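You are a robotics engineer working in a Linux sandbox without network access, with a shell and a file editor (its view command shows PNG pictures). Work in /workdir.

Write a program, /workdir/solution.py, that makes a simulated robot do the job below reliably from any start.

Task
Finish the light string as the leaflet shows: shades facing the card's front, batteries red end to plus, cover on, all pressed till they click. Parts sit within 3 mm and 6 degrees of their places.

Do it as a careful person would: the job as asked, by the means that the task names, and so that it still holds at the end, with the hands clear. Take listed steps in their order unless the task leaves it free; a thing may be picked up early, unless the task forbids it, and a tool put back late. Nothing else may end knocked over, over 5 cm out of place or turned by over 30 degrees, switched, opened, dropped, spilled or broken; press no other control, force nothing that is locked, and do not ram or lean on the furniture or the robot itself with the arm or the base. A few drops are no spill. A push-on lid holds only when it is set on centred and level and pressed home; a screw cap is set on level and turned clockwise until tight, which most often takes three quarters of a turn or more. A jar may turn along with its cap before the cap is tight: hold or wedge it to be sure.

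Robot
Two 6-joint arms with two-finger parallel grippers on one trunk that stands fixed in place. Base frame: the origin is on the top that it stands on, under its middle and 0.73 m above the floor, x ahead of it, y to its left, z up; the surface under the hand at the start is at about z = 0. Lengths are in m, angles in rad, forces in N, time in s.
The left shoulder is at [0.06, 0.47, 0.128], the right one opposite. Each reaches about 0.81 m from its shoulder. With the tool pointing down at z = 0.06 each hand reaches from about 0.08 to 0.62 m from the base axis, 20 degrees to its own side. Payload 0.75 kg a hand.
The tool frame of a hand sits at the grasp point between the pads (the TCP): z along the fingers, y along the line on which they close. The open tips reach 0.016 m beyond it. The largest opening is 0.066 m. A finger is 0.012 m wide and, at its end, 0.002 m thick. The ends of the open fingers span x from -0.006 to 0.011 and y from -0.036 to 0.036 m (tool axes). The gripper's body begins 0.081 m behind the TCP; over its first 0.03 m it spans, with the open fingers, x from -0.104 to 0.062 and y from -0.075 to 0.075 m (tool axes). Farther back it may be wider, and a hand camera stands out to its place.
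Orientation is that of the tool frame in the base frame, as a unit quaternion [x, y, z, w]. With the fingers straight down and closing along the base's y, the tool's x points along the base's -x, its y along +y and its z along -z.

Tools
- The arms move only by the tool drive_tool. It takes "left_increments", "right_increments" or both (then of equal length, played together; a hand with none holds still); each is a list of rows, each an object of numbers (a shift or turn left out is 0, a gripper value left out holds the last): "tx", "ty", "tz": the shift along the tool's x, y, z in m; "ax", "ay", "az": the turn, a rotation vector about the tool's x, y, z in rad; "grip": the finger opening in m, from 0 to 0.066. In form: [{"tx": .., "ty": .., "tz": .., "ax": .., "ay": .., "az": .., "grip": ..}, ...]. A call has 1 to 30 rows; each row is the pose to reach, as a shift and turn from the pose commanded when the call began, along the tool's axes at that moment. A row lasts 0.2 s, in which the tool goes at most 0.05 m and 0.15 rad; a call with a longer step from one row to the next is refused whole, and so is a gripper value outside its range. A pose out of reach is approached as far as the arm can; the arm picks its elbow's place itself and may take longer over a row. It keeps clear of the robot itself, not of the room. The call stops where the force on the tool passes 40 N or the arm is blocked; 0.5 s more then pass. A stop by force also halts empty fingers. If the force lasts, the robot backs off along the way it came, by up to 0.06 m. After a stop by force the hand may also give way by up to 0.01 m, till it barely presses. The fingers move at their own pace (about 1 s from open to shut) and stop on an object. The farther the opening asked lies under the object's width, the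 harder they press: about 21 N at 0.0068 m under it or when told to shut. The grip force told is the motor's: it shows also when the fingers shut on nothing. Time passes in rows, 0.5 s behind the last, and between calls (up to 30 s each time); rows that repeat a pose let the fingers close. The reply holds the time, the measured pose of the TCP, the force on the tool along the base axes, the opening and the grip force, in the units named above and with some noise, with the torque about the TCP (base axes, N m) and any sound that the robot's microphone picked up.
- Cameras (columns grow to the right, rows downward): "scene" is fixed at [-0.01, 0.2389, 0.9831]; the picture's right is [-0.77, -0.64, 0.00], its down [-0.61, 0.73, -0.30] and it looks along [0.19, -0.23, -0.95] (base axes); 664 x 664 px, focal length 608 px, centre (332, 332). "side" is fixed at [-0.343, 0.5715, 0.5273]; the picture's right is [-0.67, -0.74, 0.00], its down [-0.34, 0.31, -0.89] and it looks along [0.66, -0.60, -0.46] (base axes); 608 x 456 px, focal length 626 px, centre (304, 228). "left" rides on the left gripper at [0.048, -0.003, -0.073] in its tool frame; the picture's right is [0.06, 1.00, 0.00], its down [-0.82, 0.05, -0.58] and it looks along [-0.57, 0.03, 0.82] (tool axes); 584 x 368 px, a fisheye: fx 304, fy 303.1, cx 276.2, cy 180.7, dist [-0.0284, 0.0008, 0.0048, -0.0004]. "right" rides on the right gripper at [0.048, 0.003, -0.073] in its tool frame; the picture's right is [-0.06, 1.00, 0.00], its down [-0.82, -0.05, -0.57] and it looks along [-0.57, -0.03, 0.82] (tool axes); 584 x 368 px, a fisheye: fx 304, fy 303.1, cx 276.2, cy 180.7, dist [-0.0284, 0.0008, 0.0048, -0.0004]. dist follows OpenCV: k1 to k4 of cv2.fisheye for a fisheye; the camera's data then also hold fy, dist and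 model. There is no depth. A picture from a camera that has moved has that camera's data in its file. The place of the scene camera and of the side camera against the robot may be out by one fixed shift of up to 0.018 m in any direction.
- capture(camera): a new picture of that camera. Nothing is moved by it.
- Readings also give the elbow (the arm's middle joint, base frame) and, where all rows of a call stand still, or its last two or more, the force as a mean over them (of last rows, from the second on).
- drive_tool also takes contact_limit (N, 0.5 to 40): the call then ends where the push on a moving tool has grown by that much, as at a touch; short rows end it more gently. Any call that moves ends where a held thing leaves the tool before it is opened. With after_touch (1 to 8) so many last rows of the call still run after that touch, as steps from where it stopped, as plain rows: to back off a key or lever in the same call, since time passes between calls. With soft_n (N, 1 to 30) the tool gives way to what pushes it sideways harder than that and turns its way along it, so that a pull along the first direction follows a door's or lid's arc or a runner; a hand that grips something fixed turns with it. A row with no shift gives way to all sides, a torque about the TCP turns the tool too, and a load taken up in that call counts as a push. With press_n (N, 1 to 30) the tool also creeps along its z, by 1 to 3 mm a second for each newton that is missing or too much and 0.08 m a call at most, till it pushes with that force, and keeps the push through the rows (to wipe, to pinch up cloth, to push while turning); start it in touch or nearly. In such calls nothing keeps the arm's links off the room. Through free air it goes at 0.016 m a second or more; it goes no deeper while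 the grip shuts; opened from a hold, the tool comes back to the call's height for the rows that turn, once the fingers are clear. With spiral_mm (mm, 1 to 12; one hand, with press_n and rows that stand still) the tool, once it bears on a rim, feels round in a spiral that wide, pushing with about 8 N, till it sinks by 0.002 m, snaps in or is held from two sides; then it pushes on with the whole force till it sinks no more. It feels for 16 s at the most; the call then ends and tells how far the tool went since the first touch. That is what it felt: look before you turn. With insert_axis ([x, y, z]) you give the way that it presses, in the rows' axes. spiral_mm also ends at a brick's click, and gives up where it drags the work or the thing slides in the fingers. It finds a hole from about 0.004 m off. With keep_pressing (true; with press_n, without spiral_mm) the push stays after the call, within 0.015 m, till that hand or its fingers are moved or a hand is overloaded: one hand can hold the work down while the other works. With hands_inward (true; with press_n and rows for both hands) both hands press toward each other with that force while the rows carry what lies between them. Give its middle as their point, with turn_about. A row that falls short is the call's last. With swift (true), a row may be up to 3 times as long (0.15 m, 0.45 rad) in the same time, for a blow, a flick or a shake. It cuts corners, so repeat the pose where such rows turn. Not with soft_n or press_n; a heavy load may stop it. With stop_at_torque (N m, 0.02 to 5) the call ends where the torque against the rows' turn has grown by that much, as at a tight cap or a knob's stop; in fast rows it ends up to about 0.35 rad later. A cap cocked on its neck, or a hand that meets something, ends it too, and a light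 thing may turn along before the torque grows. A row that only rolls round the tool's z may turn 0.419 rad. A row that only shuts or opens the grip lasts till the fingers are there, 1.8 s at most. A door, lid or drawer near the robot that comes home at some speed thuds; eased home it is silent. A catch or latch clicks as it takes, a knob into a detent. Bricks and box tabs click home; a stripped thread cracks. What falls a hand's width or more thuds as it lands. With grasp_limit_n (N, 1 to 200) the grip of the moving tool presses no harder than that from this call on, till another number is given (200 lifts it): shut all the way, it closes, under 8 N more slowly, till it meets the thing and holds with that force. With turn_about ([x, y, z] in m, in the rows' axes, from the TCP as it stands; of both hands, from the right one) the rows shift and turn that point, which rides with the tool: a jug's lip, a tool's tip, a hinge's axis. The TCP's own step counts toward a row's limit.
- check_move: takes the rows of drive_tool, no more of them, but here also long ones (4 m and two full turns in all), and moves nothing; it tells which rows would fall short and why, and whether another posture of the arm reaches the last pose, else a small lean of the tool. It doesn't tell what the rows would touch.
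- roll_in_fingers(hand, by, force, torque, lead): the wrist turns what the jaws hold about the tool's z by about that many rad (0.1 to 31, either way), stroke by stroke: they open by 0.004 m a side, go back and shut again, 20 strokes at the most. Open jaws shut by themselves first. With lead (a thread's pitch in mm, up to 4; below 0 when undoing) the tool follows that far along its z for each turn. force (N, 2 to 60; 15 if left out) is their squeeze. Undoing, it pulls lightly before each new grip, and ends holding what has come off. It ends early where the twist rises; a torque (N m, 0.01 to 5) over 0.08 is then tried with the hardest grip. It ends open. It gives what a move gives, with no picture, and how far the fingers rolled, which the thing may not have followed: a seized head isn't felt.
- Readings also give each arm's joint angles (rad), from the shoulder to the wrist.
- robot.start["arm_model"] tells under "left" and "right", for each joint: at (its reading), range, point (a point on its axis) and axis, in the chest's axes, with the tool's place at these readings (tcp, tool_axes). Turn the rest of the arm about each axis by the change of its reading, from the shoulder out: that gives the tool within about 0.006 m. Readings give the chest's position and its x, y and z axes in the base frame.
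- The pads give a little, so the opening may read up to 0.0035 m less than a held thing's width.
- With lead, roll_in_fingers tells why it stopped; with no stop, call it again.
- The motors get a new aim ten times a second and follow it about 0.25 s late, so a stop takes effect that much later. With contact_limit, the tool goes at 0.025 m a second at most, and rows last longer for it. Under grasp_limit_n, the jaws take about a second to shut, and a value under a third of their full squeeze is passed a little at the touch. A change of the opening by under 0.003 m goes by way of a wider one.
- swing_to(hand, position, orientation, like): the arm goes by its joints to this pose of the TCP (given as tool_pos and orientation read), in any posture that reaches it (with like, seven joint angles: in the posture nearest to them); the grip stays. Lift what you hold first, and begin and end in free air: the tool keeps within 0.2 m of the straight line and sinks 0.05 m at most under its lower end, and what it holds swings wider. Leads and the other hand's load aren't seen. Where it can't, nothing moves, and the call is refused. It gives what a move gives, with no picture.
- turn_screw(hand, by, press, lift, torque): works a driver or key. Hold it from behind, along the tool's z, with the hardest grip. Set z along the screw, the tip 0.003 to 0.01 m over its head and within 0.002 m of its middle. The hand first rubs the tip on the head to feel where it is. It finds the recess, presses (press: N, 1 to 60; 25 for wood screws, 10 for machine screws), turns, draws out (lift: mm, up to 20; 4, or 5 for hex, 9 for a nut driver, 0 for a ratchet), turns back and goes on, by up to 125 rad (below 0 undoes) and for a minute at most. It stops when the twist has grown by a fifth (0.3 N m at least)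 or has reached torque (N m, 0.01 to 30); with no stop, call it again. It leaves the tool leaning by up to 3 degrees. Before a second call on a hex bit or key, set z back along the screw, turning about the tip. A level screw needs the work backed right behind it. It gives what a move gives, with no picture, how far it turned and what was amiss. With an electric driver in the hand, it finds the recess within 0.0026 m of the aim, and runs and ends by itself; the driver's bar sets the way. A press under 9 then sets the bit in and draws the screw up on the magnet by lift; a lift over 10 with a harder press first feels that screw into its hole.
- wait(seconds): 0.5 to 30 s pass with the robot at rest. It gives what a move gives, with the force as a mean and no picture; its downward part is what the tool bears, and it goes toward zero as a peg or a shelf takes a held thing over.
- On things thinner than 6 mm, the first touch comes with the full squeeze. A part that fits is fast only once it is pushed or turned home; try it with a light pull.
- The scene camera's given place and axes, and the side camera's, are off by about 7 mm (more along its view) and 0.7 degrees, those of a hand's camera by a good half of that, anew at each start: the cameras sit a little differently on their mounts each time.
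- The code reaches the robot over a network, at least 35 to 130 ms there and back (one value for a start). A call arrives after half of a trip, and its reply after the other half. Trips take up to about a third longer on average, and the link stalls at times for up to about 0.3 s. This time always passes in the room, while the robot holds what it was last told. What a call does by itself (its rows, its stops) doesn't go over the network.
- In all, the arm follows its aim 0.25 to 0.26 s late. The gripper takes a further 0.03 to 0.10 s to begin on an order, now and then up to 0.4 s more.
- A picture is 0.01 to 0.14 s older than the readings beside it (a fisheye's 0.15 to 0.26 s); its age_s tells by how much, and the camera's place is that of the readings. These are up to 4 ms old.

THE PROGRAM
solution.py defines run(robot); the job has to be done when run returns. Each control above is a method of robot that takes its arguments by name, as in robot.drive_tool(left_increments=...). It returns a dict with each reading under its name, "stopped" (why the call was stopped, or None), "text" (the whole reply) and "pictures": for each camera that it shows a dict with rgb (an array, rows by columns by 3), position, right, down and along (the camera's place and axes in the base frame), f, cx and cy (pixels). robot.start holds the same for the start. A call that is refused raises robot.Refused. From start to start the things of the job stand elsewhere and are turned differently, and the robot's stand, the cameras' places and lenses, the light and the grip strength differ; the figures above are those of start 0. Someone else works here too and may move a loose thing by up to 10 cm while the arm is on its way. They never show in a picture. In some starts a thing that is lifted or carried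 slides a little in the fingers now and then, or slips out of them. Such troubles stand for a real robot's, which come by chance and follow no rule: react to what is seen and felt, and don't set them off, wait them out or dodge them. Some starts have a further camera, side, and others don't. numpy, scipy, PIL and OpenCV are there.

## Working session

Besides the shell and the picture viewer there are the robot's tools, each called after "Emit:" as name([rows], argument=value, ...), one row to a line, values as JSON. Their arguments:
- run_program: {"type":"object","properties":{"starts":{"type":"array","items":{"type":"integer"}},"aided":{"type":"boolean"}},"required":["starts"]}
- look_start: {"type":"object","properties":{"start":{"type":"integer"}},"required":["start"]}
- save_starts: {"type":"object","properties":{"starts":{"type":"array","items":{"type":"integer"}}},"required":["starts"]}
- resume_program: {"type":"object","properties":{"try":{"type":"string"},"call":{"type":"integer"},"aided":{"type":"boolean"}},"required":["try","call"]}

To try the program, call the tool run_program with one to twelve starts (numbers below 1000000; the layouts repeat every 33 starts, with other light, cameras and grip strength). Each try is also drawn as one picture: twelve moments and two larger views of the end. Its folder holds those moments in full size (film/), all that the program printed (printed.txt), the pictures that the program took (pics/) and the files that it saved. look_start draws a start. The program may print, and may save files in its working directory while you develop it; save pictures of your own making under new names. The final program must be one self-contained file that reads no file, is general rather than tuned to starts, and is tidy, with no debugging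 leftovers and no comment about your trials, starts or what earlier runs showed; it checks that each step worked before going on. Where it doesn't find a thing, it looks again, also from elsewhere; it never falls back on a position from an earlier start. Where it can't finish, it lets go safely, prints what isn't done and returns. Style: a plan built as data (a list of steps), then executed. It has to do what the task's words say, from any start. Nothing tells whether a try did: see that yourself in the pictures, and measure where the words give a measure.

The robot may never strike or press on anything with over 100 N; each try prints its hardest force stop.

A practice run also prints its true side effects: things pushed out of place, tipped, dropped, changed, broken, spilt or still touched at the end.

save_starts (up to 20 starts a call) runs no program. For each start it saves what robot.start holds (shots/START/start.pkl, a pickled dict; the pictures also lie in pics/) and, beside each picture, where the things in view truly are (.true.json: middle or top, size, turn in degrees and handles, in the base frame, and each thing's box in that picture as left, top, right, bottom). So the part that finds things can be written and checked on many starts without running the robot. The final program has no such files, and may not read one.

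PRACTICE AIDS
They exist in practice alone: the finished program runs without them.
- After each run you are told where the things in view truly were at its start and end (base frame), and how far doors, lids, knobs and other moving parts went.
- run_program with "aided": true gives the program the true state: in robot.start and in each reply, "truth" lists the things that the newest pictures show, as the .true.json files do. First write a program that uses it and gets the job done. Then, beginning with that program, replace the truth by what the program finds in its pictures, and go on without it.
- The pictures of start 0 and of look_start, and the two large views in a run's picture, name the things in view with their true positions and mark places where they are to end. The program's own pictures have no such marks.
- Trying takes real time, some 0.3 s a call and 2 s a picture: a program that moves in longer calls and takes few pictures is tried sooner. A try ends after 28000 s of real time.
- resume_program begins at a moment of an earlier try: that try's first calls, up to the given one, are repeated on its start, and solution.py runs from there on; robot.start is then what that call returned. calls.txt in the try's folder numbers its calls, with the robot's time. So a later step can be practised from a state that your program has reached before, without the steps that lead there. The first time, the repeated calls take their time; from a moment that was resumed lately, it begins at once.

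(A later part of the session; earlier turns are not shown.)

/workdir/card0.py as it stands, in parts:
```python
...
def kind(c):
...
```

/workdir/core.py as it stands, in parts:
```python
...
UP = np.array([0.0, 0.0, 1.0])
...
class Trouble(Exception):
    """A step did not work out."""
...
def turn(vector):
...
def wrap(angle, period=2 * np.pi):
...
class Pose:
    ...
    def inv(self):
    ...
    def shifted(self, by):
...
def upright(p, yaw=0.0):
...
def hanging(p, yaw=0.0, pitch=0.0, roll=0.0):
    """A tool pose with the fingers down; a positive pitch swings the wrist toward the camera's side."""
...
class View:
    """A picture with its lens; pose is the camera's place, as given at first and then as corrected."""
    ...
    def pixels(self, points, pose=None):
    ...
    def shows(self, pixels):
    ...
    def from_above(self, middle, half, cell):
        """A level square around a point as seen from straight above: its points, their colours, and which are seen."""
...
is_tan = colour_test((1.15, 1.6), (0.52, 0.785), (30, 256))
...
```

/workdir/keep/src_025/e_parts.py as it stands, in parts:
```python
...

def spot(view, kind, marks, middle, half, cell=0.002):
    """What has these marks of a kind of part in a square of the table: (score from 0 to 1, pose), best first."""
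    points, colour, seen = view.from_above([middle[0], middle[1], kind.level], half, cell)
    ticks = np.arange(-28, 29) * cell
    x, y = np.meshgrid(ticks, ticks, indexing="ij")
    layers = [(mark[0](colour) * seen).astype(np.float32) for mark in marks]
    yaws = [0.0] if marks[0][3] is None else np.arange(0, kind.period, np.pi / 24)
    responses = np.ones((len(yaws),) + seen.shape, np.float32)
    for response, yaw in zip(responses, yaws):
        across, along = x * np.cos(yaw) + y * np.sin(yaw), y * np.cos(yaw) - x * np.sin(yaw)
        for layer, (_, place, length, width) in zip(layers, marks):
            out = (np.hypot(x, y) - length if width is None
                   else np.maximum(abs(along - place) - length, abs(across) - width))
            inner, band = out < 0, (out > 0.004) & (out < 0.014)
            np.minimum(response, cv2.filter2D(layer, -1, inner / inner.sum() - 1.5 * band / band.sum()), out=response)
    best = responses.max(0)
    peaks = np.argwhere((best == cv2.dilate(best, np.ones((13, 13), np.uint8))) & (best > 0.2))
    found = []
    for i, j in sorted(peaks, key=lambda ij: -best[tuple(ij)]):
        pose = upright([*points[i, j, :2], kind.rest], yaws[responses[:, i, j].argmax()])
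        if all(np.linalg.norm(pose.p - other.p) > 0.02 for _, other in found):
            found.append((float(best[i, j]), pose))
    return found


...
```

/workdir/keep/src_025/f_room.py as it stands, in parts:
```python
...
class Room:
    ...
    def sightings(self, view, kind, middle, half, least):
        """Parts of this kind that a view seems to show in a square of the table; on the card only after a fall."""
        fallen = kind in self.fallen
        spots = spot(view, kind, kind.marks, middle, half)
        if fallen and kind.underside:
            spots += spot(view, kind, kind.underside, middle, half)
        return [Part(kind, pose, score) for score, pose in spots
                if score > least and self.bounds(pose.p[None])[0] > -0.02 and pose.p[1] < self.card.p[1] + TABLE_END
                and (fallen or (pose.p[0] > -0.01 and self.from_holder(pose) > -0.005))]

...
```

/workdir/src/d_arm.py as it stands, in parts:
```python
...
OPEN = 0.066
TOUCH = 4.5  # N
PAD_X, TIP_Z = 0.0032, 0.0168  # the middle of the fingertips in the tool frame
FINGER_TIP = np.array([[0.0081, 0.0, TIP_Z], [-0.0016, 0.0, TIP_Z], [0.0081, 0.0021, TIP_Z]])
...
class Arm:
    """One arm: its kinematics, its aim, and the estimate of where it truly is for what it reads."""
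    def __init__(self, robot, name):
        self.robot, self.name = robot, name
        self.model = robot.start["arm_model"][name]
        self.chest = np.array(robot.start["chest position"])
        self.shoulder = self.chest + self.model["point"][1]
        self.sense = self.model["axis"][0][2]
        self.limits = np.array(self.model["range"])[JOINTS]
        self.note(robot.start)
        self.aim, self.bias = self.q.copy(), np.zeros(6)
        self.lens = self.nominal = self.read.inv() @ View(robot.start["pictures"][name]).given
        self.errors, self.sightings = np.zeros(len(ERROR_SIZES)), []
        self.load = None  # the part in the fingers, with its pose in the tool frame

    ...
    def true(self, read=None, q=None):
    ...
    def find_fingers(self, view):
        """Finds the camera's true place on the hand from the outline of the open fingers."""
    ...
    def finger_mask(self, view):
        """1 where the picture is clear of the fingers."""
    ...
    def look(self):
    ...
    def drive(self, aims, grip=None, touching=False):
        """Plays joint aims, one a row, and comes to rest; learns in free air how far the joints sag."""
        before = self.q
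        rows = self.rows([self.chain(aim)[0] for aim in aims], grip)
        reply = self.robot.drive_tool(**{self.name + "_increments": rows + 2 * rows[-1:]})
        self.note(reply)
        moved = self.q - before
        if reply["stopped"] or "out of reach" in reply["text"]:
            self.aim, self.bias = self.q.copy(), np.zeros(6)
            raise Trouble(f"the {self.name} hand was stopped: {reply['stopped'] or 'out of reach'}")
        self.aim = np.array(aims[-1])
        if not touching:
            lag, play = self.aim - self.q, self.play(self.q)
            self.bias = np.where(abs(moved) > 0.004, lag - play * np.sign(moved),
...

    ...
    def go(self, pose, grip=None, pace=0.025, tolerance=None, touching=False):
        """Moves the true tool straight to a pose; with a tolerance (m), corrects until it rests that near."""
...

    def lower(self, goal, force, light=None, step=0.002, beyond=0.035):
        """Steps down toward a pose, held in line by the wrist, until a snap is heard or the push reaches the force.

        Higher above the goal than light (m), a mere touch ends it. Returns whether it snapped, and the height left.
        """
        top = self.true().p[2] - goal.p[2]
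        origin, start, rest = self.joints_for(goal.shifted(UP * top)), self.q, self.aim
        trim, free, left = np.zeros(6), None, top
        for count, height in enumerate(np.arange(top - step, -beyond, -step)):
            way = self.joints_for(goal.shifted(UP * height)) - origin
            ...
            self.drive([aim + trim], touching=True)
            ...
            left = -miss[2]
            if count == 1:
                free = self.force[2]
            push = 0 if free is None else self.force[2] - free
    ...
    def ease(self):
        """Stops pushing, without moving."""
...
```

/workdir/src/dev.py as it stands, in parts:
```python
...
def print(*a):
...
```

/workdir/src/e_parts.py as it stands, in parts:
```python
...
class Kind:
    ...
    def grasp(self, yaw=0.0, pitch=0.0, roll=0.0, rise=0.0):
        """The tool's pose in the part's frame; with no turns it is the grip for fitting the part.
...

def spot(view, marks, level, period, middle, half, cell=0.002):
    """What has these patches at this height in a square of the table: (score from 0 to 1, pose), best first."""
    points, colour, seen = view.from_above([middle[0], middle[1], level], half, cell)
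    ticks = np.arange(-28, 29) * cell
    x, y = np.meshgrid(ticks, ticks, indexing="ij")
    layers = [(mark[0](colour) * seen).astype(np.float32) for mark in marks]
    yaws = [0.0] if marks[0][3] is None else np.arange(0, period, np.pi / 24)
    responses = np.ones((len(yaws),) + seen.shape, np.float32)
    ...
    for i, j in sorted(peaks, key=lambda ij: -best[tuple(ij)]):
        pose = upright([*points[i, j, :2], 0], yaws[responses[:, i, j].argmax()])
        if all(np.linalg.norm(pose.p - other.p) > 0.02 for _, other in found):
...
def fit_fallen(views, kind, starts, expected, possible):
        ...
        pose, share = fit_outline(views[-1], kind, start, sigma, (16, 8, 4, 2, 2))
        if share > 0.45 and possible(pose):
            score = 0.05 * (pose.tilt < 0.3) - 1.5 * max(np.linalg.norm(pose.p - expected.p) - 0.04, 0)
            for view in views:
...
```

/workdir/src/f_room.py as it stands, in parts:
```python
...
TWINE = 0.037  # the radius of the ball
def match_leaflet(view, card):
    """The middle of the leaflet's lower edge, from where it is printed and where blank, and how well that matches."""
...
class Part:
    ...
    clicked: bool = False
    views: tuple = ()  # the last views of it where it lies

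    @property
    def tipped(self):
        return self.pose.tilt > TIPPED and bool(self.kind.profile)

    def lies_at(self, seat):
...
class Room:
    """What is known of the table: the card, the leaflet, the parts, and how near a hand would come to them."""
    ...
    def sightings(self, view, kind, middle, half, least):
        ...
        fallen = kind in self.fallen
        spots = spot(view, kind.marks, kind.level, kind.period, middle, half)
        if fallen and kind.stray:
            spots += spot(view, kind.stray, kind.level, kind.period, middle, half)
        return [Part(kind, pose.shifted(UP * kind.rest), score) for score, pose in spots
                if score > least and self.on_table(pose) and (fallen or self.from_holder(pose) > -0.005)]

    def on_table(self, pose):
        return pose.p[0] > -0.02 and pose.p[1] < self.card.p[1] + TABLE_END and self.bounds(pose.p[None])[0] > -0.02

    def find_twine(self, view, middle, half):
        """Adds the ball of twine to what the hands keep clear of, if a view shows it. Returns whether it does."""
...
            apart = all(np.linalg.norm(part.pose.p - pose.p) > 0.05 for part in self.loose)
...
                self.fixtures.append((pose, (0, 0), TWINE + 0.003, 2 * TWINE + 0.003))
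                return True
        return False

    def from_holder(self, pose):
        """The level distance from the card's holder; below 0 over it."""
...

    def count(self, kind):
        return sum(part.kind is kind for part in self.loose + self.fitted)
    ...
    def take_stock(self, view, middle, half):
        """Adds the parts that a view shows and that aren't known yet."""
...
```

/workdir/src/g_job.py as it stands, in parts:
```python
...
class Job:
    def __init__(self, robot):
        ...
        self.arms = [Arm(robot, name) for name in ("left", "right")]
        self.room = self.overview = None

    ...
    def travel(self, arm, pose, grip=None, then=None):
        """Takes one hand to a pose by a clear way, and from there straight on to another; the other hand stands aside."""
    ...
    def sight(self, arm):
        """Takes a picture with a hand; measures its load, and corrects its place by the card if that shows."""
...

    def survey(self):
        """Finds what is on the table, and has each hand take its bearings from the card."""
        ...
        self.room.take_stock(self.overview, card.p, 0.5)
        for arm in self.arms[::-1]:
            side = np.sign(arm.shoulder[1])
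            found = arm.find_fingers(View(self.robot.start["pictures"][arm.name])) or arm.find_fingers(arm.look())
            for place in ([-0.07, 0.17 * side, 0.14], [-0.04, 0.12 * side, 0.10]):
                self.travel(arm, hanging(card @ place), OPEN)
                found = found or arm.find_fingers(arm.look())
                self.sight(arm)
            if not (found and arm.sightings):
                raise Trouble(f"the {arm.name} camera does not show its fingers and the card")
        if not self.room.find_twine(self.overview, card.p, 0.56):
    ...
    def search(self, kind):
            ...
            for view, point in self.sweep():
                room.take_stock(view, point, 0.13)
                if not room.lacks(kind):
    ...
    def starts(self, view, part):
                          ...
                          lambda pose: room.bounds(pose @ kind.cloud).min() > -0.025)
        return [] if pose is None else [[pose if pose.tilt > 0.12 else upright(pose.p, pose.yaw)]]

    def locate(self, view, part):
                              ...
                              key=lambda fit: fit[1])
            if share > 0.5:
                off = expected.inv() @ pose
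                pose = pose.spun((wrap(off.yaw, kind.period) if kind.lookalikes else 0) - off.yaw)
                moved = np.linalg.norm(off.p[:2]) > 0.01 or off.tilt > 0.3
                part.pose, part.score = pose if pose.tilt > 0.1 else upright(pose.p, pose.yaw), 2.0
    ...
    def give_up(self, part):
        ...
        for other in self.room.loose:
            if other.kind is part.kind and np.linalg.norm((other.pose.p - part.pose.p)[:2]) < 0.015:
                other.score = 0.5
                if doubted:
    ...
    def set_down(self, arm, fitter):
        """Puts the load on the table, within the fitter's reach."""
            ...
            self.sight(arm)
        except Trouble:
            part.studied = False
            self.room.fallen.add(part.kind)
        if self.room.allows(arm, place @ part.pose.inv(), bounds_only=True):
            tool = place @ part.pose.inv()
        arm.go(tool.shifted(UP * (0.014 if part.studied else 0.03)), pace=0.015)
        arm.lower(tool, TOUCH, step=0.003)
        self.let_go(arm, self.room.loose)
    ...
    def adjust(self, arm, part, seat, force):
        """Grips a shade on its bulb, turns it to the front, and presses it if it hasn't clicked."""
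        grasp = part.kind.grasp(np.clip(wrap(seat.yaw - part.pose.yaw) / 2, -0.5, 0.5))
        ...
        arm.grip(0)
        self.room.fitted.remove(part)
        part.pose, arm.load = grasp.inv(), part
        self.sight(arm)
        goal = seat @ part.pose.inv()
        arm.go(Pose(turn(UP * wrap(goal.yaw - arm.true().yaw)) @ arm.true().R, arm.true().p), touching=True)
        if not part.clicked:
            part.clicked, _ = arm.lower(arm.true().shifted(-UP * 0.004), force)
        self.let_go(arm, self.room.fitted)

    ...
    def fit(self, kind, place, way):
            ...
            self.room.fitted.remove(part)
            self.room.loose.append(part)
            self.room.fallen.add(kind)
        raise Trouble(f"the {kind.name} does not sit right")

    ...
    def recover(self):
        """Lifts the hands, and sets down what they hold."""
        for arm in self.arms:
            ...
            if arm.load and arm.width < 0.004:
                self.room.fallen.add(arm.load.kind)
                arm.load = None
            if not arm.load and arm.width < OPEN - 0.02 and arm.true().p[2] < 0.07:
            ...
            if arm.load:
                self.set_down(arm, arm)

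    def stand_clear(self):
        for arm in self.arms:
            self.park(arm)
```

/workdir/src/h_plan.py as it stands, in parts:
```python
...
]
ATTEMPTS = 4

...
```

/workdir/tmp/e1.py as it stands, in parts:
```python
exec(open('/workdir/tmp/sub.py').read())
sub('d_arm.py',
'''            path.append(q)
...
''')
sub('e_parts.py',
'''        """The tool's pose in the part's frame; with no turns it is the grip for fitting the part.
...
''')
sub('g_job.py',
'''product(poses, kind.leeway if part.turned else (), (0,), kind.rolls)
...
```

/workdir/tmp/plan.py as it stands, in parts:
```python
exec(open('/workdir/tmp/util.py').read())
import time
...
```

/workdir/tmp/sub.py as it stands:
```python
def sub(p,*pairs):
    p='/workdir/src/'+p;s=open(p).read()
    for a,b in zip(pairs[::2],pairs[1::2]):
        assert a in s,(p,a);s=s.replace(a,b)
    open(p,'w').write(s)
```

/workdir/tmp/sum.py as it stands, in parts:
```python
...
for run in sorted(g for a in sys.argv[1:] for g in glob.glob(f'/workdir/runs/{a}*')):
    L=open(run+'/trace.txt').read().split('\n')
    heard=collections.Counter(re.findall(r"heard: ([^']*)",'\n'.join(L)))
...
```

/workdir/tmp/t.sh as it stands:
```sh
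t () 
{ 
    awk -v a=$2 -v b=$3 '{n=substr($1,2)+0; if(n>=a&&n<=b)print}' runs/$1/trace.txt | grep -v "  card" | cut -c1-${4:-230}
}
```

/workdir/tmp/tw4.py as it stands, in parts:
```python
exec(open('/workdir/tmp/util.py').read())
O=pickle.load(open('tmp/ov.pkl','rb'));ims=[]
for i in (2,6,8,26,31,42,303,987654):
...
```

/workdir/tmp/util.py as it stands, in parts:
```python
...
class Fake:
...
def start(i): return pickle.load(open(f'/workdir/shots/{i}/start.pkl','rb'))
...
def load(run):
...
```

View /workdir/tmp/a.png

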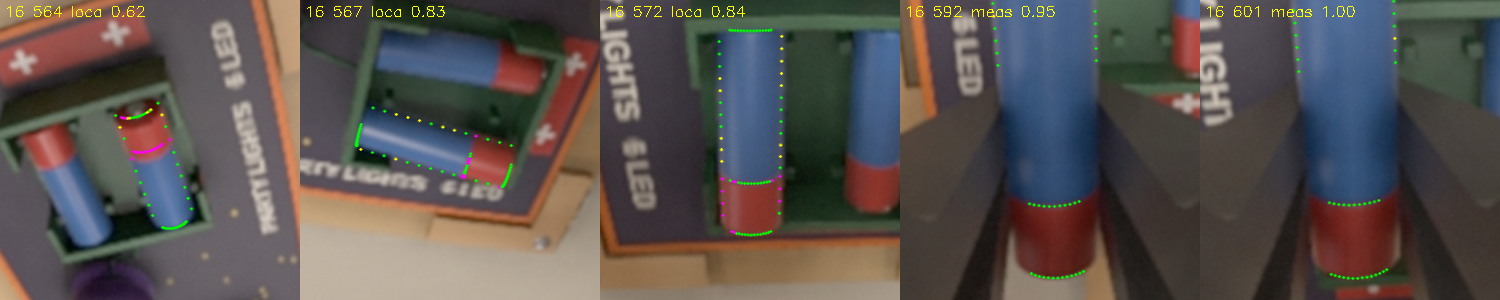

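```bash
cd /workdir && . tmp/t.sh; t 026_start22222 593 660 170 | head -32; echo; t 026_start14 484 590 170 | grep -v stock | head -24; echo; t 026_start39 166 250 170 | head -30
```

```text
[593] ## fit a cauldron on bulb 6: FORCED drop at [197.  37.  95.]
[593] RECOVER
[595] SEARCH cauldron
[598] stock [280. -58.] cov0.98@120,-342 cau0.91@32,-66 bat0.90@332,-342 bat0.87@290,-336
[598] STUDY right cauldron [ 31.6 -65.5   0. ] yaw 0.0
[601]    locate True cauldron share 0.89 moved [11.6  2.5  0.2 30.6] at [ 34.  -65.3  30.6] yaw -9.1 TILT 180
[604]    locate True cauldron share 0.78 moved [ 0. -0. -1.  1.] at [ 34.  -66.4  31.6] yaw -9.1 TILT 179
[605] PICK cauldron [ 34.  -66.4  31.6] yaw -9.1 TILT 179 right [ 34.  -66.4  31.6] yaw 110.9 TILT 179 [   0. -126.    0.    0.]
[609]    locate False cauldron share 0.43 moved [0. 0. 0. 0.] at [ 34.  -66.4  31.6] yaw 110.9 TILT 179
[610] STUDY right cauldron [ 34.  -66.4  31.6] yaw 110.9 TILT 179
[614]    locate True cauldron share 0.82 moved [ 0.1 -0.1 -0.   0. ] at [ 33.9 -66.4  31.7] yaw 110.9 TILT 179
[615] PICK cauldron [ 33.9 -66.4  31.7] yaw 110.9 TILT 179 right [ 33.9 -66.4  31.7] yaw 110.9 TILT 179 [   0. -126.    0.    0.]
[619]    locate False cauldron share 0.43 moved [0. 0. 0. 0.] at [ 33.9 -66.4  31.7] yaw 110.9 TILT 179
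[620] STUDY right cauldron [ 33.9 -66.4  31.7] yaw 110.9 TILT 179
[624]    locate True cauldron share 0.84 moved [-0.1  0.  -0.2 -0.3] at [ 33.9 -66.6  31.3] yaw 110.9 TILT 179
[625] PICK cauldron [ 33.9 -66.6  31.3] yaw 110.9 TILT 179 right [ 33.9 -66.6  31.3] yaw 110.9 TILT 179 [   0. -126.    0.    0.]
[629]    locate False cauldron share 0.46 moved [0. 0. 0. 0.] at [ 33.9 -66.6  31.3] yaw 110.9 TILT 179
[630] STUDY right cauldron [ 33.9 -66.6  31.3] yaw 110.9 TILT 179
[634]    locate True cauldron share 0.84 moved [-0.1 -0.2 -0.3  0.5] at [ 33.7 -66.9  31.9] yaw 110.9 TILT 179
[635] PICK cauldron [ 33.7 -66.9  31.9] yaw 110.9 TILT 179 right [ 33.7 -66.9  31.9] yaw 110.9 TILT 179 [   0. -126.    0.    0.]
[639]    locate False cauldron share 0.00 moved [0. 0. 0. 0.] at [ 33.7 -66.9  31.9] yaw 110.9 TILT 179
[640] STUDY right cauldron [ 33.7 -66.9  31.9] yaw 110.9 TILT 179
[644]    locate True cauldron share 0.81 moved [-0.1  0.2 -0.2 -0.2] at [ 33.9 -67.1  31.7] yaw 110.9 TILT 179
[645] PICK cauldron [ 33.9 -67.1  31.7] yaw 110.9 TILT 179 right [ 33.9 -67.1  31.7] yaw 110.9 TILT 179 [   0. -126.    0.    0.]
[649]    locate False cauldron share 0.48 moved [0. 0. 0. 0.] at [ 33.9 -67.1  31.7] yaw 110.9 TILT 179
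[650] STUDY right cauldron [ 33.9 -67.1  31.7] yaw 110.9 TILT 179
[654]    locate True cauldron share 0.87 moved [-0.1 -0.2  0.2  0.2] at [ 33.7 -66.9  31.9] yaw 110.9 TILT 179
[655] PICK cauldron [ 33.7 -66.9  31.9] yaw 110.9 TILT 179 right [ 33.7 -66.9  31.9] yaw 110.9 TILT 179 [   0. -126.    0.    0.]
[659]    locate False cauldron share 0.46 moved [0. 0. 0. 0.] at [ 33.7 -66.9  31.9] yaw 110.9 TILT 179
[660] STUDY right cauldron [ 33.7 -66.9  31.9] yaw 110.9 TILT 179

[484] ## fit a cauldron on bulb 6: FORCED drop at [144.   2.  75.]
[484] RECOVER
[485] WITHDRAW left
[488] SEARCH cauldron
[491] STUDY left cauldron [132.4  76.5   0. ] yaw 0.0
[494]    locate True cauldron share 0.89 moved [-5.3  3.7  4.5 31.7] at [136.1  81.   31.7] yaw -0.9 TILT 179
[497]    locate True cauldron share 0.84 moved [-0.3 -0.7 -0.6 -0.9] at [135.4  80.4  30.8] yaw -1.0 TILT 179
[498] PICK cauldron [135.4  80.4  30.8] yaw -1.0 TILT 179 left [135.4  80.4  30.8] yaw -31.0 TILT 179 [   0. -126.    0.    0.]
[502]    locate False cauldron share 0.48 moved [0. 0. 0. 0.] at [135.4  80.4  30.8] yaw -31.0 TILT 179
[503] STUDY left cauldron [135.4  80.4  30.8] yaw -31.0 TILT 179
[506]    locate True cauldron share 0.88 moved [0.2 0.8 0.4 0.7] at [136.2  80.8  31.5] yaw -30.9 TILT 179
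[510] PICK cauldron [136.2  80.8  31.5] yaw -30.9 TILT 179 left [136.2  80.8  31.5] yaw -45.9 TILT 179 [   0. -126.    0.    0.]
[513]    locate False cauldron share 0.48 moved [0. 0. 0. 0.] at [136.2  80.8  31.5] yaw -45.9 TILT 179
[514] STUDY left cauldron [136.2  80.8  31.5] yaw -45.9 TILT 179
[517]    locate True cauldron share 0.94 moved [ 0.1 -0.  -0.2 -0. ] at [136.2  80.6  31.5] yaw -45.9 TILT 178
[518] PICK cauldron [136.2  80.6  31.5] yaw -45.9 TILT 178 left [136.2  80.6  31.5] yaw -30.9 TILT 178 [   0. -126.    0.    0.]
[521]    locate False cauldron share 0.00 moved [0. 0. 0. 0.] at [136.2  80.6  31.5] yaw -30.9 TILT 178
[522] STUDY left cauldron [136.2  80.6  31.5] yaw -30.9 TILT 178
[525]    locate True cauldron share 0.91 moved [ 0.  -0.   0.3  0. ] at [136.1  80.9  31.5] yaw -30.9 TILT 178
[529] PICK cauldron [136.1  80.9  31.5] yaw -30.9 TILT 178 left [136.1  80.9  31.5] yaw -45.9 TILT 178 [   0. -126.    0.    0.]
[532]    locate False cauldron share 0.00 moved [0. 0. 0. 0.] at [136.1  80.9  31.5] yaw -45.9 TILT 178
[533] STUDY left cauldron [136.1  80.9  31.5] yaw -45.9 TILT 178
[536]    locate True cauldron share 0.94 moved [-0.2  0.2 -0.  -0.3] at [136.4  80.8  31.2] yaw -45.9 TILT 178
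[537] PICK cauldron [136.4  80.8  31.2] yaw -45.9 TILT 178 left [136.4  80.8  31.2] yaw -30.9 TILT 178 [   0. -126.    0.    0.]

[166] ## fit a ghost on bulb 2: FORCED drop at [234. 267.  98.]
[166] RECOVER
[168] SEARCH ghost
[171] stock [219. -19.] cov1.00@41,-299 cau0.96@143,309 cau0.95@277,247 bat0.93@233,-299 bat0.93@271,-301 gho0.70@139,-257 gho0.65@239,93
[171] STUDY left ghost [238.6  93.4   0. ] yaw 0.0
[174]    locate False ghost share 0.38 moved [0. 0. 0. 0.] at [238.6  93.4   0. ] yaw 0.0
[177]    locate True ghost share 0.59 moved [  0.2  77.8 -70.   -0.3] at [316.4  23.4  -0.3] yaw 0.0 TILT 8
[177]    face shown 0.00 turn -151.1 yaw -151.3
[180]    locate False ghost share 0.00 moved [0. 0. 0. 0.] at [316.4  23.4  -0.3] yaw 0.0 TILT 8
[180] GIVE_UP ghost [316.4  23.4  -0.3] yaw 0.0 TILT 8
[180] SEARCH ghost
[184] stock [219. -19.] cov1.00@41,-299 cau0.96@143,309 cau0.95@277,247 bat0.93@233,-299 bat0.93@271,-301 gho0.77@139,-255 gho0.65@239,93
[184] STUDY left ghost [238.6  93.4   0. ] yaw 0.0
[187]    locate False ghost share 0.44 moved [0. 0. 0. 0.] at [238.6  93.4   0. ] yaw 0.0
[190]    locate True ghost share 0.53 moved [ -2.4  77.2 -51.5  12.7] at [315.7  41.9  12.7] yaw -0.0 TILT 8
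[190]    face shown 0.00 turn -146.8 yaw -147.1
[194]    locate False ghost share 0.00 moved [0. 0. 0. 0.] at [315.7  41.9  12.7] yaw -0.0 TILT 8
[194] GIVE_UP ghost [315.7  41.9  12.7] yaw -0.0 TILT 8
[194] SEARCH ghost
[197] stock [219. -19.] cov1.00@41,-299 cau0.96@143,309 cau0.96@277,247 bat0.93@233,-299 bat0.93@271,-301 gho0.77@139,-257 gho0.65@239,93
[197] STUDY left ghost [238.6  93.4   0. ] yaw 0.0
[200]    locate False ghost share 0.44 moved [0. 0. 0. 0.] at [238.6  93.4   0. ] yaw 0.0
[203]    locate True ghost share 0.63 moved [ -3.1  76.3 -13.5  25.7] at [314.8  79.9  25.7] yaw 0.0 TILT 9
[203]    face shown 0.00 turn -132.6 yaw -133.1
[207]    locate False ghost share 0.00 moved [0. 0. 0. 0.] at [314.8  79.9  25.7] yaw 0.0 TILT 9
[207] GIVE_UP ghost [314.8  79.9  25.7] yaw 0.0 TILT 9
[207] SEARCH ghost
[210] stock [219. -19.] cov1.00@41,-299 cau0.96@143,309 cau0.95@277,247 bat0.93@233,-299 bat0.90@271,-301 gho0.77@139,-255 gho0.65@239,93
[210] STUDY left ghost [238.6  93.4   0. ] yaw 0.0
[213]    locate True ghost share 0.59 moved [ 3.4 31.3 96.8 42.1] at [269.8 190.2  42.1] yaw -74.2 TILT 100
```

```bash
cd /workdir && cat > tmp/forces.py <<'E'
import pickle,glob,numpy as np
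np.set_printoptions(suppress=True,linewidth=170,precision=1)
for run in sorted(glob.glob('runs/025*')+glob.glob('runs/020*')):
    log,_=pickle.load(open(run+'/log.pkl','rb'));out=[]
    for arm in('left','right'):
        F=np.array([[*r[arm+'_force'],r[arm+'_tool_pos'][2]] for k,kw,r in log if k=='drive_tool' and arm+'_increments' in kw])
        hi=F[F[:,3]>.085]
        out.append(f"{arm} high: |F| {np.linalg.norm(hi[:,:3],axis=1).max():.1f} Fz {hi[:,2].min():.1f}..{hi[:,2].max():.1f}; all Fz max {F[:,2].max():.1f}")
    print(run[5:],' | '.join(out))
E
python3 tmp/forces.py
```

```text
020_start53 left high: |F| 10.2 Fz -3.9..1.5; all Fz max 7.8 | right high: |F| 10.7 Fz -3.4..2.5; all Fz max 17.4
020_start54 left high: |F| 7.3 Fz -3.2..1.2; all Fz max 7.1 | right high: |F| 9.6 Fz -3.8..2.0; all Fz max 13.2
020_start55 left high: |F| 11.7 Fz -3.5..1.8; all Fz max 7.0 | right high: |F| 9.0 Fz -3.2..2.3; all Fz max 15.6
020_start56 left high: |F| 12.9 Fz -4.5..1.8; all Fz max 8.1 | right high: |F| 9.4 Fz -3.8..2.1; all Fz max 13.3
020_start57 left high: |F| 6.8 Fz -3.3..2.1; all Fz max 12.0 | right high: |F| 10.2 Fz -3.5..2.4; all Fz max 11.5
020_start58 left high: |F| 12.8 Fz -3.5..2.2; all Fz max 8.6 | right high: |F| 9.9 Fz -3.7..1.1; all Fz max 13.0
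020_start59 left high: |F| 7.9 Fz -4.1..2.7; all Fz max 8.3 | right high: |F| 10.0 Fz -4.4..2.5; all Fz max 18.1
020_start60 left high: |F| 10.6 Fz -3.1..1.3; all Fz max 8.7 | right high: |F| 8.8 Fz -3.5..2.2; all Fz max 14.4
020_start61 left high: |F| 6.9 Fz -3.3..2.9; all Fz max 7.4 | right high: |F| 11.3 Fz -3.8..1.7; all Fz max 14.4
020_start62 left high: |F| 6.7 Fz -3.0..2.8; all Fz max 8.1 | right high: |F| 10.8 Fz -3.8..3.0; all Fz max 13.7
020_start63 left high: |F| 6.9 Fz -3.3..2.5; all Fz max 7.5 | right high: |F| 10.0 Fz -3.6..1.6; all Fz max 13.4
020_start64 left high: |F| 10.8 Fz -3.7..2.8; all Fz max 7.4 | right high: |F| 7.4 Fz -3.7..1.4; all Fz max 12.3
025_start2000 left high: |F| 9.4 Fz -3.2..1.8; all Fz max 8.9 | right high: |F| 8.2 Fz -3.3..1.9; all Fz max 11.8
025_start2001 left high: |F| 8.0 Fz -4.1..2.5; all Fz max 8.8 | right high: |F| 9.6 Fz -3.7..2.5; all Fz max 12.6
025_start2002 left high: |F| 12.0 Fz -4.2..2.6; all Fz max 11.5 | right high: |F| 12.0 Fz -3.7..2.0; all Fz max 12.9
025_start2003 left high: |F| 12.8 Fz -3.6..2.4; all Fz max 9.5 | right high: |F| 9.3 Fz -3.7..1.6; all Fz max 14.6
025_start2004 left high: |F| 6.7 Fz -3.8..2.2; all Fz max 8.3 | right high: |F| 11.3 Fz -4.1..2.0; all Fz max 16.4
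025_start2005 left high: |F| 11.9 Fz -3.4..2.1; all Fz max 10.0 | right high: |F| 9.9 Fz -3.8..2.6; all Fz max 12.9
025_start2006 left high: |F| 7.3 Fz -3.9..2.6; all Fz max 10.6 | right high: |F| 10.2 Fz -3.4..1.3; all Fz max 12.3
025_start2007 left high: |F| 9.4 Fz -3.8..2.1; all Fz max 10.2 | right high: |F| 7.7 Fz -3.6..2.3; all Fz max 11.1
025_start2008 left high: |F| 6.2 Fz -3.2..2.3; all Fz max 8.7 | right high: |F| 11.0 Fz -3.6..1.4; all Fz max 15.4
025_start2009 left high: |F| 7.2 Fz -3.6..2.2; all Fz max 7.7 | right high: |F| 10.2 Fz -4.6..2.0; all Fz max 15.4
025_start2010 left high: |F| 7.2 Fz -3.6..1.5; all Fz max 7.9 | right high: |F| 10.0 Fz -3.4..0.8; all Fz max 13.4
025_start2011 left high: |F| 10.2 Fz -3.7..2.2; all Fz max 9.0 | right high: |F| 8.3 Fz -3.4..1.9; all Fz max 11.2
```

```bash
cd /workdir && rm -f tmp/a.png; python3 tmp/loc2.py 026_start22222:604,609,639 026_start14:502,521 026_start39:174,177,190,203,213
```

```text
(no output)
```

View /workdir/tmp/a.png

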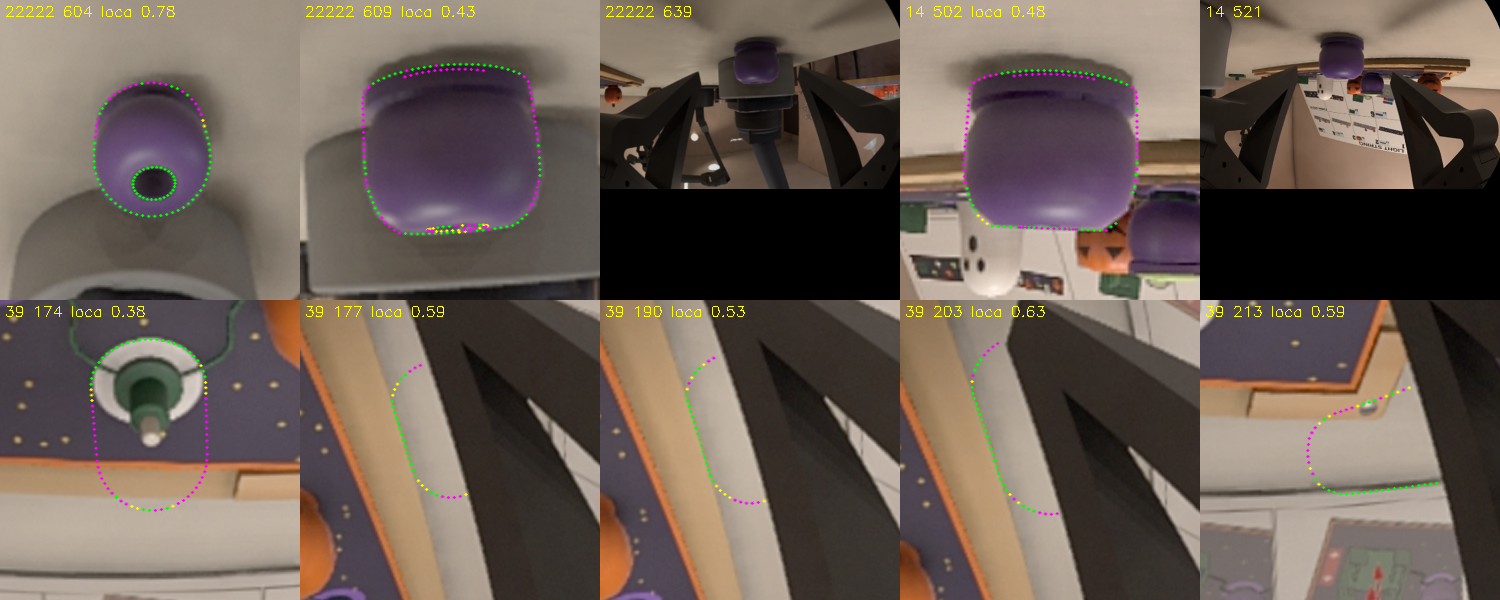

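```bash
cd /workdir && python3 - <<'E'
exec(open('tmp/sub.py').read())
sub('d_arm.py',
'''TOUCH = 4.5  # N
''','''TOUCH, BUMP = 4.5, 15.0  # N upward on the tool: at a touch, and where it has run into something
''',
'''        if not touching:
            lag, play''','''        if not touching and self.force[2] > BUMP:
            raise Trouble(f"the {self.name} hand has run into something")
        if not touching and self.force[2] < 1.5 * TOUCH:
            lag, play''',
'''    def lower(self, goal, force, light=None, step=0.002, beyond=0.035):
        """Steps down toward a pose, held in line by the wrist, until a snap is heard or the push reaches the force.

        Higher above the goal than light (m), a mere touch ends it. Returns whether it snapped, and the height left.
        """''','''    def lower(self, goal, force, light=None, step=0.002, beyond=0.035, free=None):
        """Steps down toward a pose, held in line by the wrist, until a snap is heard or the push reaches the force.

        Higher above the goal than light (m), a mere touch ends it. The push counts from the reading free, or else
        from that after the first steps. Returns whether it snapped, and the height left.
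        """''',
'''        trim, free, left = np.zeros(6), None, top
''','''        trim, left = np.zeros(6), top
''',
'''            if count == 1:
''','''            if count == 1 and free is None:
''')
sub('f_room.py',
'''    views: tuple = ()  # the last views of it where it lies

''','''    views: tuple = ()  # the last views of it where it lies

    def __post_init__(self):
        self.spotted = self.pose  # where it first seemed to be

''',
'''if score > least and self.on_table(pose) and (fallen or self.from_holder(pose) > -0.005)]''',
'''if score > least and self.on_table(pose)
                and (fallen or (pose.p[0] > -0.01 and self.from_holder(pose) > -0.005))]''',
'''return pose.p[0] > -0.02 and pose''','''return pose.p[0] > -0.08 and pose''',
'''        for score, pose in spot(view, [(is_tan, 0, TWINE + 0.002, None)], TWINE, 0, middle, half):
            apart = all(np.linalg.norm(part.pose.p - pose.p) > 0.05 for part in self.loose)
            if score > 0.68 and apart and self.on_table(pose) and self.from_holder(pose) > TWINE:
                self.fixtures.append((pose, (0, 0), TWINE + 0.003, 2 * TWINE + 0.003))
                return True
        return False
''','''        points, colour, seen = view.from_above([*middle[:2], TWINE], half, 0.002)
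        tan = cv2.morphologyEx((is_tan(colour) & seen).astype(np.uint8), cv2.MORPH_OPEN, np.ones((3, 3), np.uint8))
        _, labels, stats, _ = cv2.connectedComponentsWithStats(tan)
        areas = stats[:, cv2.CC_STAT_AREA] * 0.002 ** 2
        for label in np.flatnonzero((areas > 0.85 * np.pi * TWINE ** 2) & (areas < 2.2 * np.pi * TWINE ** 2)):
            patch = points[labels == label] * [1, 1, 0]
            short, long = 2 * np.sqrt(np.linalg.eigvalsh(np.cov(patch[:, :2].T)))
            pose = upright(patch.mean(0))
            oval = areas[label] > 0.85 * np.pi * short * long and long < 1.8 * short
            if oval and self.on_table(pose) and self.from_holder(pose) > TWINE:
                self.fixtures.append((pose, (0, 0), TWINE + 0.003, 2 * TWINE + 0.003))
                return True
        return False
''',
'''    def count(self, kind):''','''    def lose(self, kind):
        """Notes that a part of this kind has fallen."""
        self.fallen.add(kind)
        self.mistaken = []

    def count(self, kind):''')
sub('e_parts.py',
'''def spot(view, marks, level, period, middle, half, cell=0.002):
    """What has these patches at this height in a square of the table: (score from 0 to 1, pose), best first."""
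    points, colour, seen = view.from_above([middle[0], middle[1], level], half, cell)
''','''def spot(view, kind, marks, middle, half, cell=0.002):
    """What has these marks of a kind of part in a square of the table: (score from 0 to 1, pose), best first."""
    points, colour, seen = view.from_above([middle[0], middle[1], kind.level], half, cell)
''',
'np.arange(0, period, np.pi / 24)','np.arange(0, kind.period, np.pi / 24)',
'upright([*points[i, j, :2], 0], yaws','upright([*points[i, j, :2], kind.rest], yaws',
'''        if share > 0.45 and possible(pose):
''','''        if share > 0.45 and possible(pose) and views[-1].shows(views[-1].pixels(pose @ kind.cloud)).mean() > 0.75:
''')
sub('f_room.py',
'''        spots = spot(view, kind.marks, kind.level, kind.period, middle, half)
''','''        spots = spot(view, kind, kind.marks, middle, half)
''','spot(view, kind.stray, kind.level, kind.period, middle, half)','spot(view, kind, kind.stray, middle, half)',
'Part(kind, pose.shifted(UP * kind.rest), score)','Part(kind, pose, score)')
sub('g_job.py',
'''        for arm in self.arms[::-1]:
            side = np.sign(arm.shoulder[1])
            found = arm.find_fingers(View(self.robot.start["pictures"][arm.name])) or arm.find_fingers(arm.look())
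            for place in ([-0.07, 0.17 * side, 0.14], [-0.04, 0.12 * side, 0.10]):
                self.travel(arm, hanging(card @ place), OPEN)
                found = found or arm.find_fingers(arm.look())
                self.sight(arm)
            if not (found and arm.sightings):
''','''        for arm in self.arms[::-1]:
            arm.find_fingers(View(self.robot.start["pictures"][arm.name])) or arm.find_fingers(arm.look())
            self.take_bearings(arm)
            if arm.lens is arm.nominal or not arm.sightings:
''',
'''    def survey(self):''','''    def take_bearings(self, arm):
        """Has an empty hand find its true place afresh, from two looks at the card."""
        before, arm.sightings = arm.sightings, []
        side = np.sign(arm.shoulder[1])
        try:
            for place in ([-0.07, 0.17 * side, 0.14], [-0.04, 0.12 * side, 0.10]):
                self.travel(arm, hanging(self.room.card @ place), OPEN)
                if arm.lens is arm.nominal:
                    arm.find_fingers(arm.look())
                self.sight(arm)
        finally:
            arm.sightings = arm.sightings or before

    def survey(self):''',
'''room.take_stock(view, point, 0.13)''','''room.take_stock(view, point, 0.16)''',
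'''        return [] if pose is None else [[pose if pose.tilt > 0.12 else upright(pose.p, pose.yaw)]]
''','''        if pose is None:
            return [[expected]] if part.studied else []
        return [[pose if pose.tilt > 0.12 else upright(pose.p, pose.yaw)]]
''',
'''            if share > 0.5:
                off = expected.inv() @ pose
''','''            off = expected.inv() @ pose
            if share > (0.35 if part.tipped and part.studied and np.linalg.norm(off.p) < 0.005 else 0.5):
''',
'''np.linalg.norm((other.pose.p - part.pose.p)[:2]) < 0.015:
                other.score = 0.5''','''np.linalg.norm((other.pose.p - part.spotted.p)[:2]) < 0.015:
                other.score = 0.5''',
'''        except Trouble:
            part.studied = False
            self.room.fallen.add(part.kind)
''','''        except Trouble:
            part.studied = False
            self.room.lose(part.kind)
''',
'''        arm.go(tool.shifted(UP * (0.014 if part.studied else 0.03)), pace=0.015)
''','''        arm.go(tool.shifted(UP * 0.03), pace=0.015)
''',
'''        """Grips a shade on its bulb, turns it to the front, and presses it if it hasn't clicked."""''',
'''        """Grips a shade on its bulb, presses it if it hasn't clicked, and turns it to the front."""''',
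'''        part.pose, arm.load = grasp.inv(), part
        self.sight(arm)
        goal = seat @ part.pose.inv()
        arm.go(Pose(turn(UP * wrap(goal.yaw - arm.true().yaw)) @ arm.true().R, arm.true().p), touching=True)
        if not part.clicked:
            part.clicked, _ = arm.lower(arm.true().shifted(-UP * 0.004), force)
''','''        low = part.pose.p[2] < seat.p[2] + 0.003
        part.pose, arm.load = grasp.inv(), part
        if not part.clicked:
            snapped, _ = arm.lower(arm.true().shifted(-UP * 0.004), force, free=arm.force[2])
            part.clicked = snapped or low
            arm.ease()
        self.sight(arm)
        goal = seat @ part.pose.inv()
        arm.go(Pose(turn(UP * wrap(goal.yaw - arm.true().yaw)) @ arm.true().R, arm.true().p), touching=True)
''',
'''                self.room.fitted.remove(part)
                self.room.fallen.add(kind)
''','''                self.room.fitted.remove(part)
                self.room.lose(kind)
''',
'''            self.room.loose.append(part)
            self.room.fallen.add(kind)
''','''            self.room.loose.append(part)
            self.room.lose(kind)
''',
'''        """Lifts the hands, and sets down what they hold."""''','''        """Lifts the hands, sets down what they hold, and takes new bearings in case the card has shifted."""''',
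'''                self.room.fallen.add(arm.load.kind)
''','''                self.room.lose(arm.load.kind)
''',
'''                self.set_down(arm, arm)

''','''                self.set_down(arm, arm)
        for arm in self.arms:
            if arm.sightings:
                self.take_bearings(arm)

''')
sub('h_plan.py','ATTEMPTS = 4','ATTEMPTS = 5')
E
./build.sh exp/none.py; cat > tmp/tw3.py <<'E'
exec(open('/workdir/tmp/util.py').read())
O=pickle.load(open('tmp/ov.pkl','rb'));E=[];no=[]
for i in O:
    v=View(start(i)['pictures']['scene']);v.pose=Pose(*O[i][0]);card=Pose(*O[i][1]);tw=O[i][2]
    room=Room(card,match_leaflet(v,card)[0]);room.take_stock(v,card.p,.5)
    f=room.find_twine(v,card.p,.56)
    e=np.linalg.norm((room.fixtures[-1][0].p-tw)[:2]) if f else 0
    E.append(e)
    if not f: no.append(i)
    if e>.012: print(i,e)
print(no,np.percentile(E,[50,90,100]))
# hand views of the sweeps
for run in ('026_start14','026_start505','026_start59'):
    log,notes=load('runs/'+run);L=open('runs/'+run+'/trace.txt').read().split('\n')
    C={n['call']:n for n in notes if n['t']=='card'};card=Pose(*[n for n in notes if n['t']=='card' and n['arm']][0]['card']);out=[]
    for l in L:
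        if 'twine' in l:
            c=int(l[1:l.index(']')]);n=C.get(c)
            if not n or not n['arm'] or c<17: continue
            v=View(log[c][2]['pictures'][n['arm']]);v.pose=Pose(*n['prior']);m=np.array([float(x) for x in l.split('[')[2].rstrip(']').split()])/1000
            a=Arm(Fake(log[0][2]),n['arm']);v.clear=a.finger_mask(v)
            room=Room(card,upright([1,0,0]));f=room.find_twine(v,m,.2);out.append(((m[:2]*1000).round().tolist(),(room.fixtures[-1][0].p[:2]*1000).round().tolist() if f else None))
    print(run,out)
    v=View(log[3][2]['pictures']['scene']) if log[3][0]=='capture' else None
    n=[n for n in notes if n['t']=='card'][0];v=View(log[n['call']][2]['pictures']['scene']);v.pose=card@Pose(*n['card']).inv()@Pose(*n['cam'])
    room=Room(card,upright([1,0,0]));print(' overview',room.find_twine(v,card.p,.56),room.fixtures[-1][0].p)
E
python3 tmp/tw3.py
```

```text
10 0.012605868823466102
31 0.05008392471754622
[9, 20, 22, 35, 39, 49, 52, 1010, 22222, 44444, 456789] [0.   0.   0.05]
026_start14 [([288.0, -2.0], None), ([240.0, 0.0], None), ([400.0, 0.0], None), ([240.0, -160.0], None), ([240.0, 160.0], None), ([400.0, -160.0], None), ([400.0, 160.0], None), ([240.0, -480.0], None), ([224.0, 456.0], None)]
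 overview True [0.22 0.45 0.  ]
026_start505 [([264.0, -7.0], None), ([400.0, -160.0], None), ([400.0, 0.0], None), ([240.0, 0.0], None), ([240.0, -160.0], None), ([400.0, -320.0], None), ([240.0, 160.0], None), ([400.0, 160.0], None), ([80.0, -320.0], None), ([228.0, 446.0], None)]
 overview True [0.22 0.45 0.  ]
026_start59 [([268.0, -26.0], None), ([240.0, -160.0], None), ([240.0, 0.0], None), ([240.0, 160.0], None), ([400.0, 0.0], None), ([80.0, 320.0], None), ([240.0, 480.0], [222.0, 430.0]), ([400.0, -160.0], None), ([400.0, 160.0], None), ([240.0, -480.0], None), ([80.0, 0.0], None), ([240.0, -320.0], None), ([400.0, -320.0], None), ([80.0, -320.0], None), ([222.0, 430.0], [221.0, 430.0])]
 overview True [0.22 0.43 0.  ]
```

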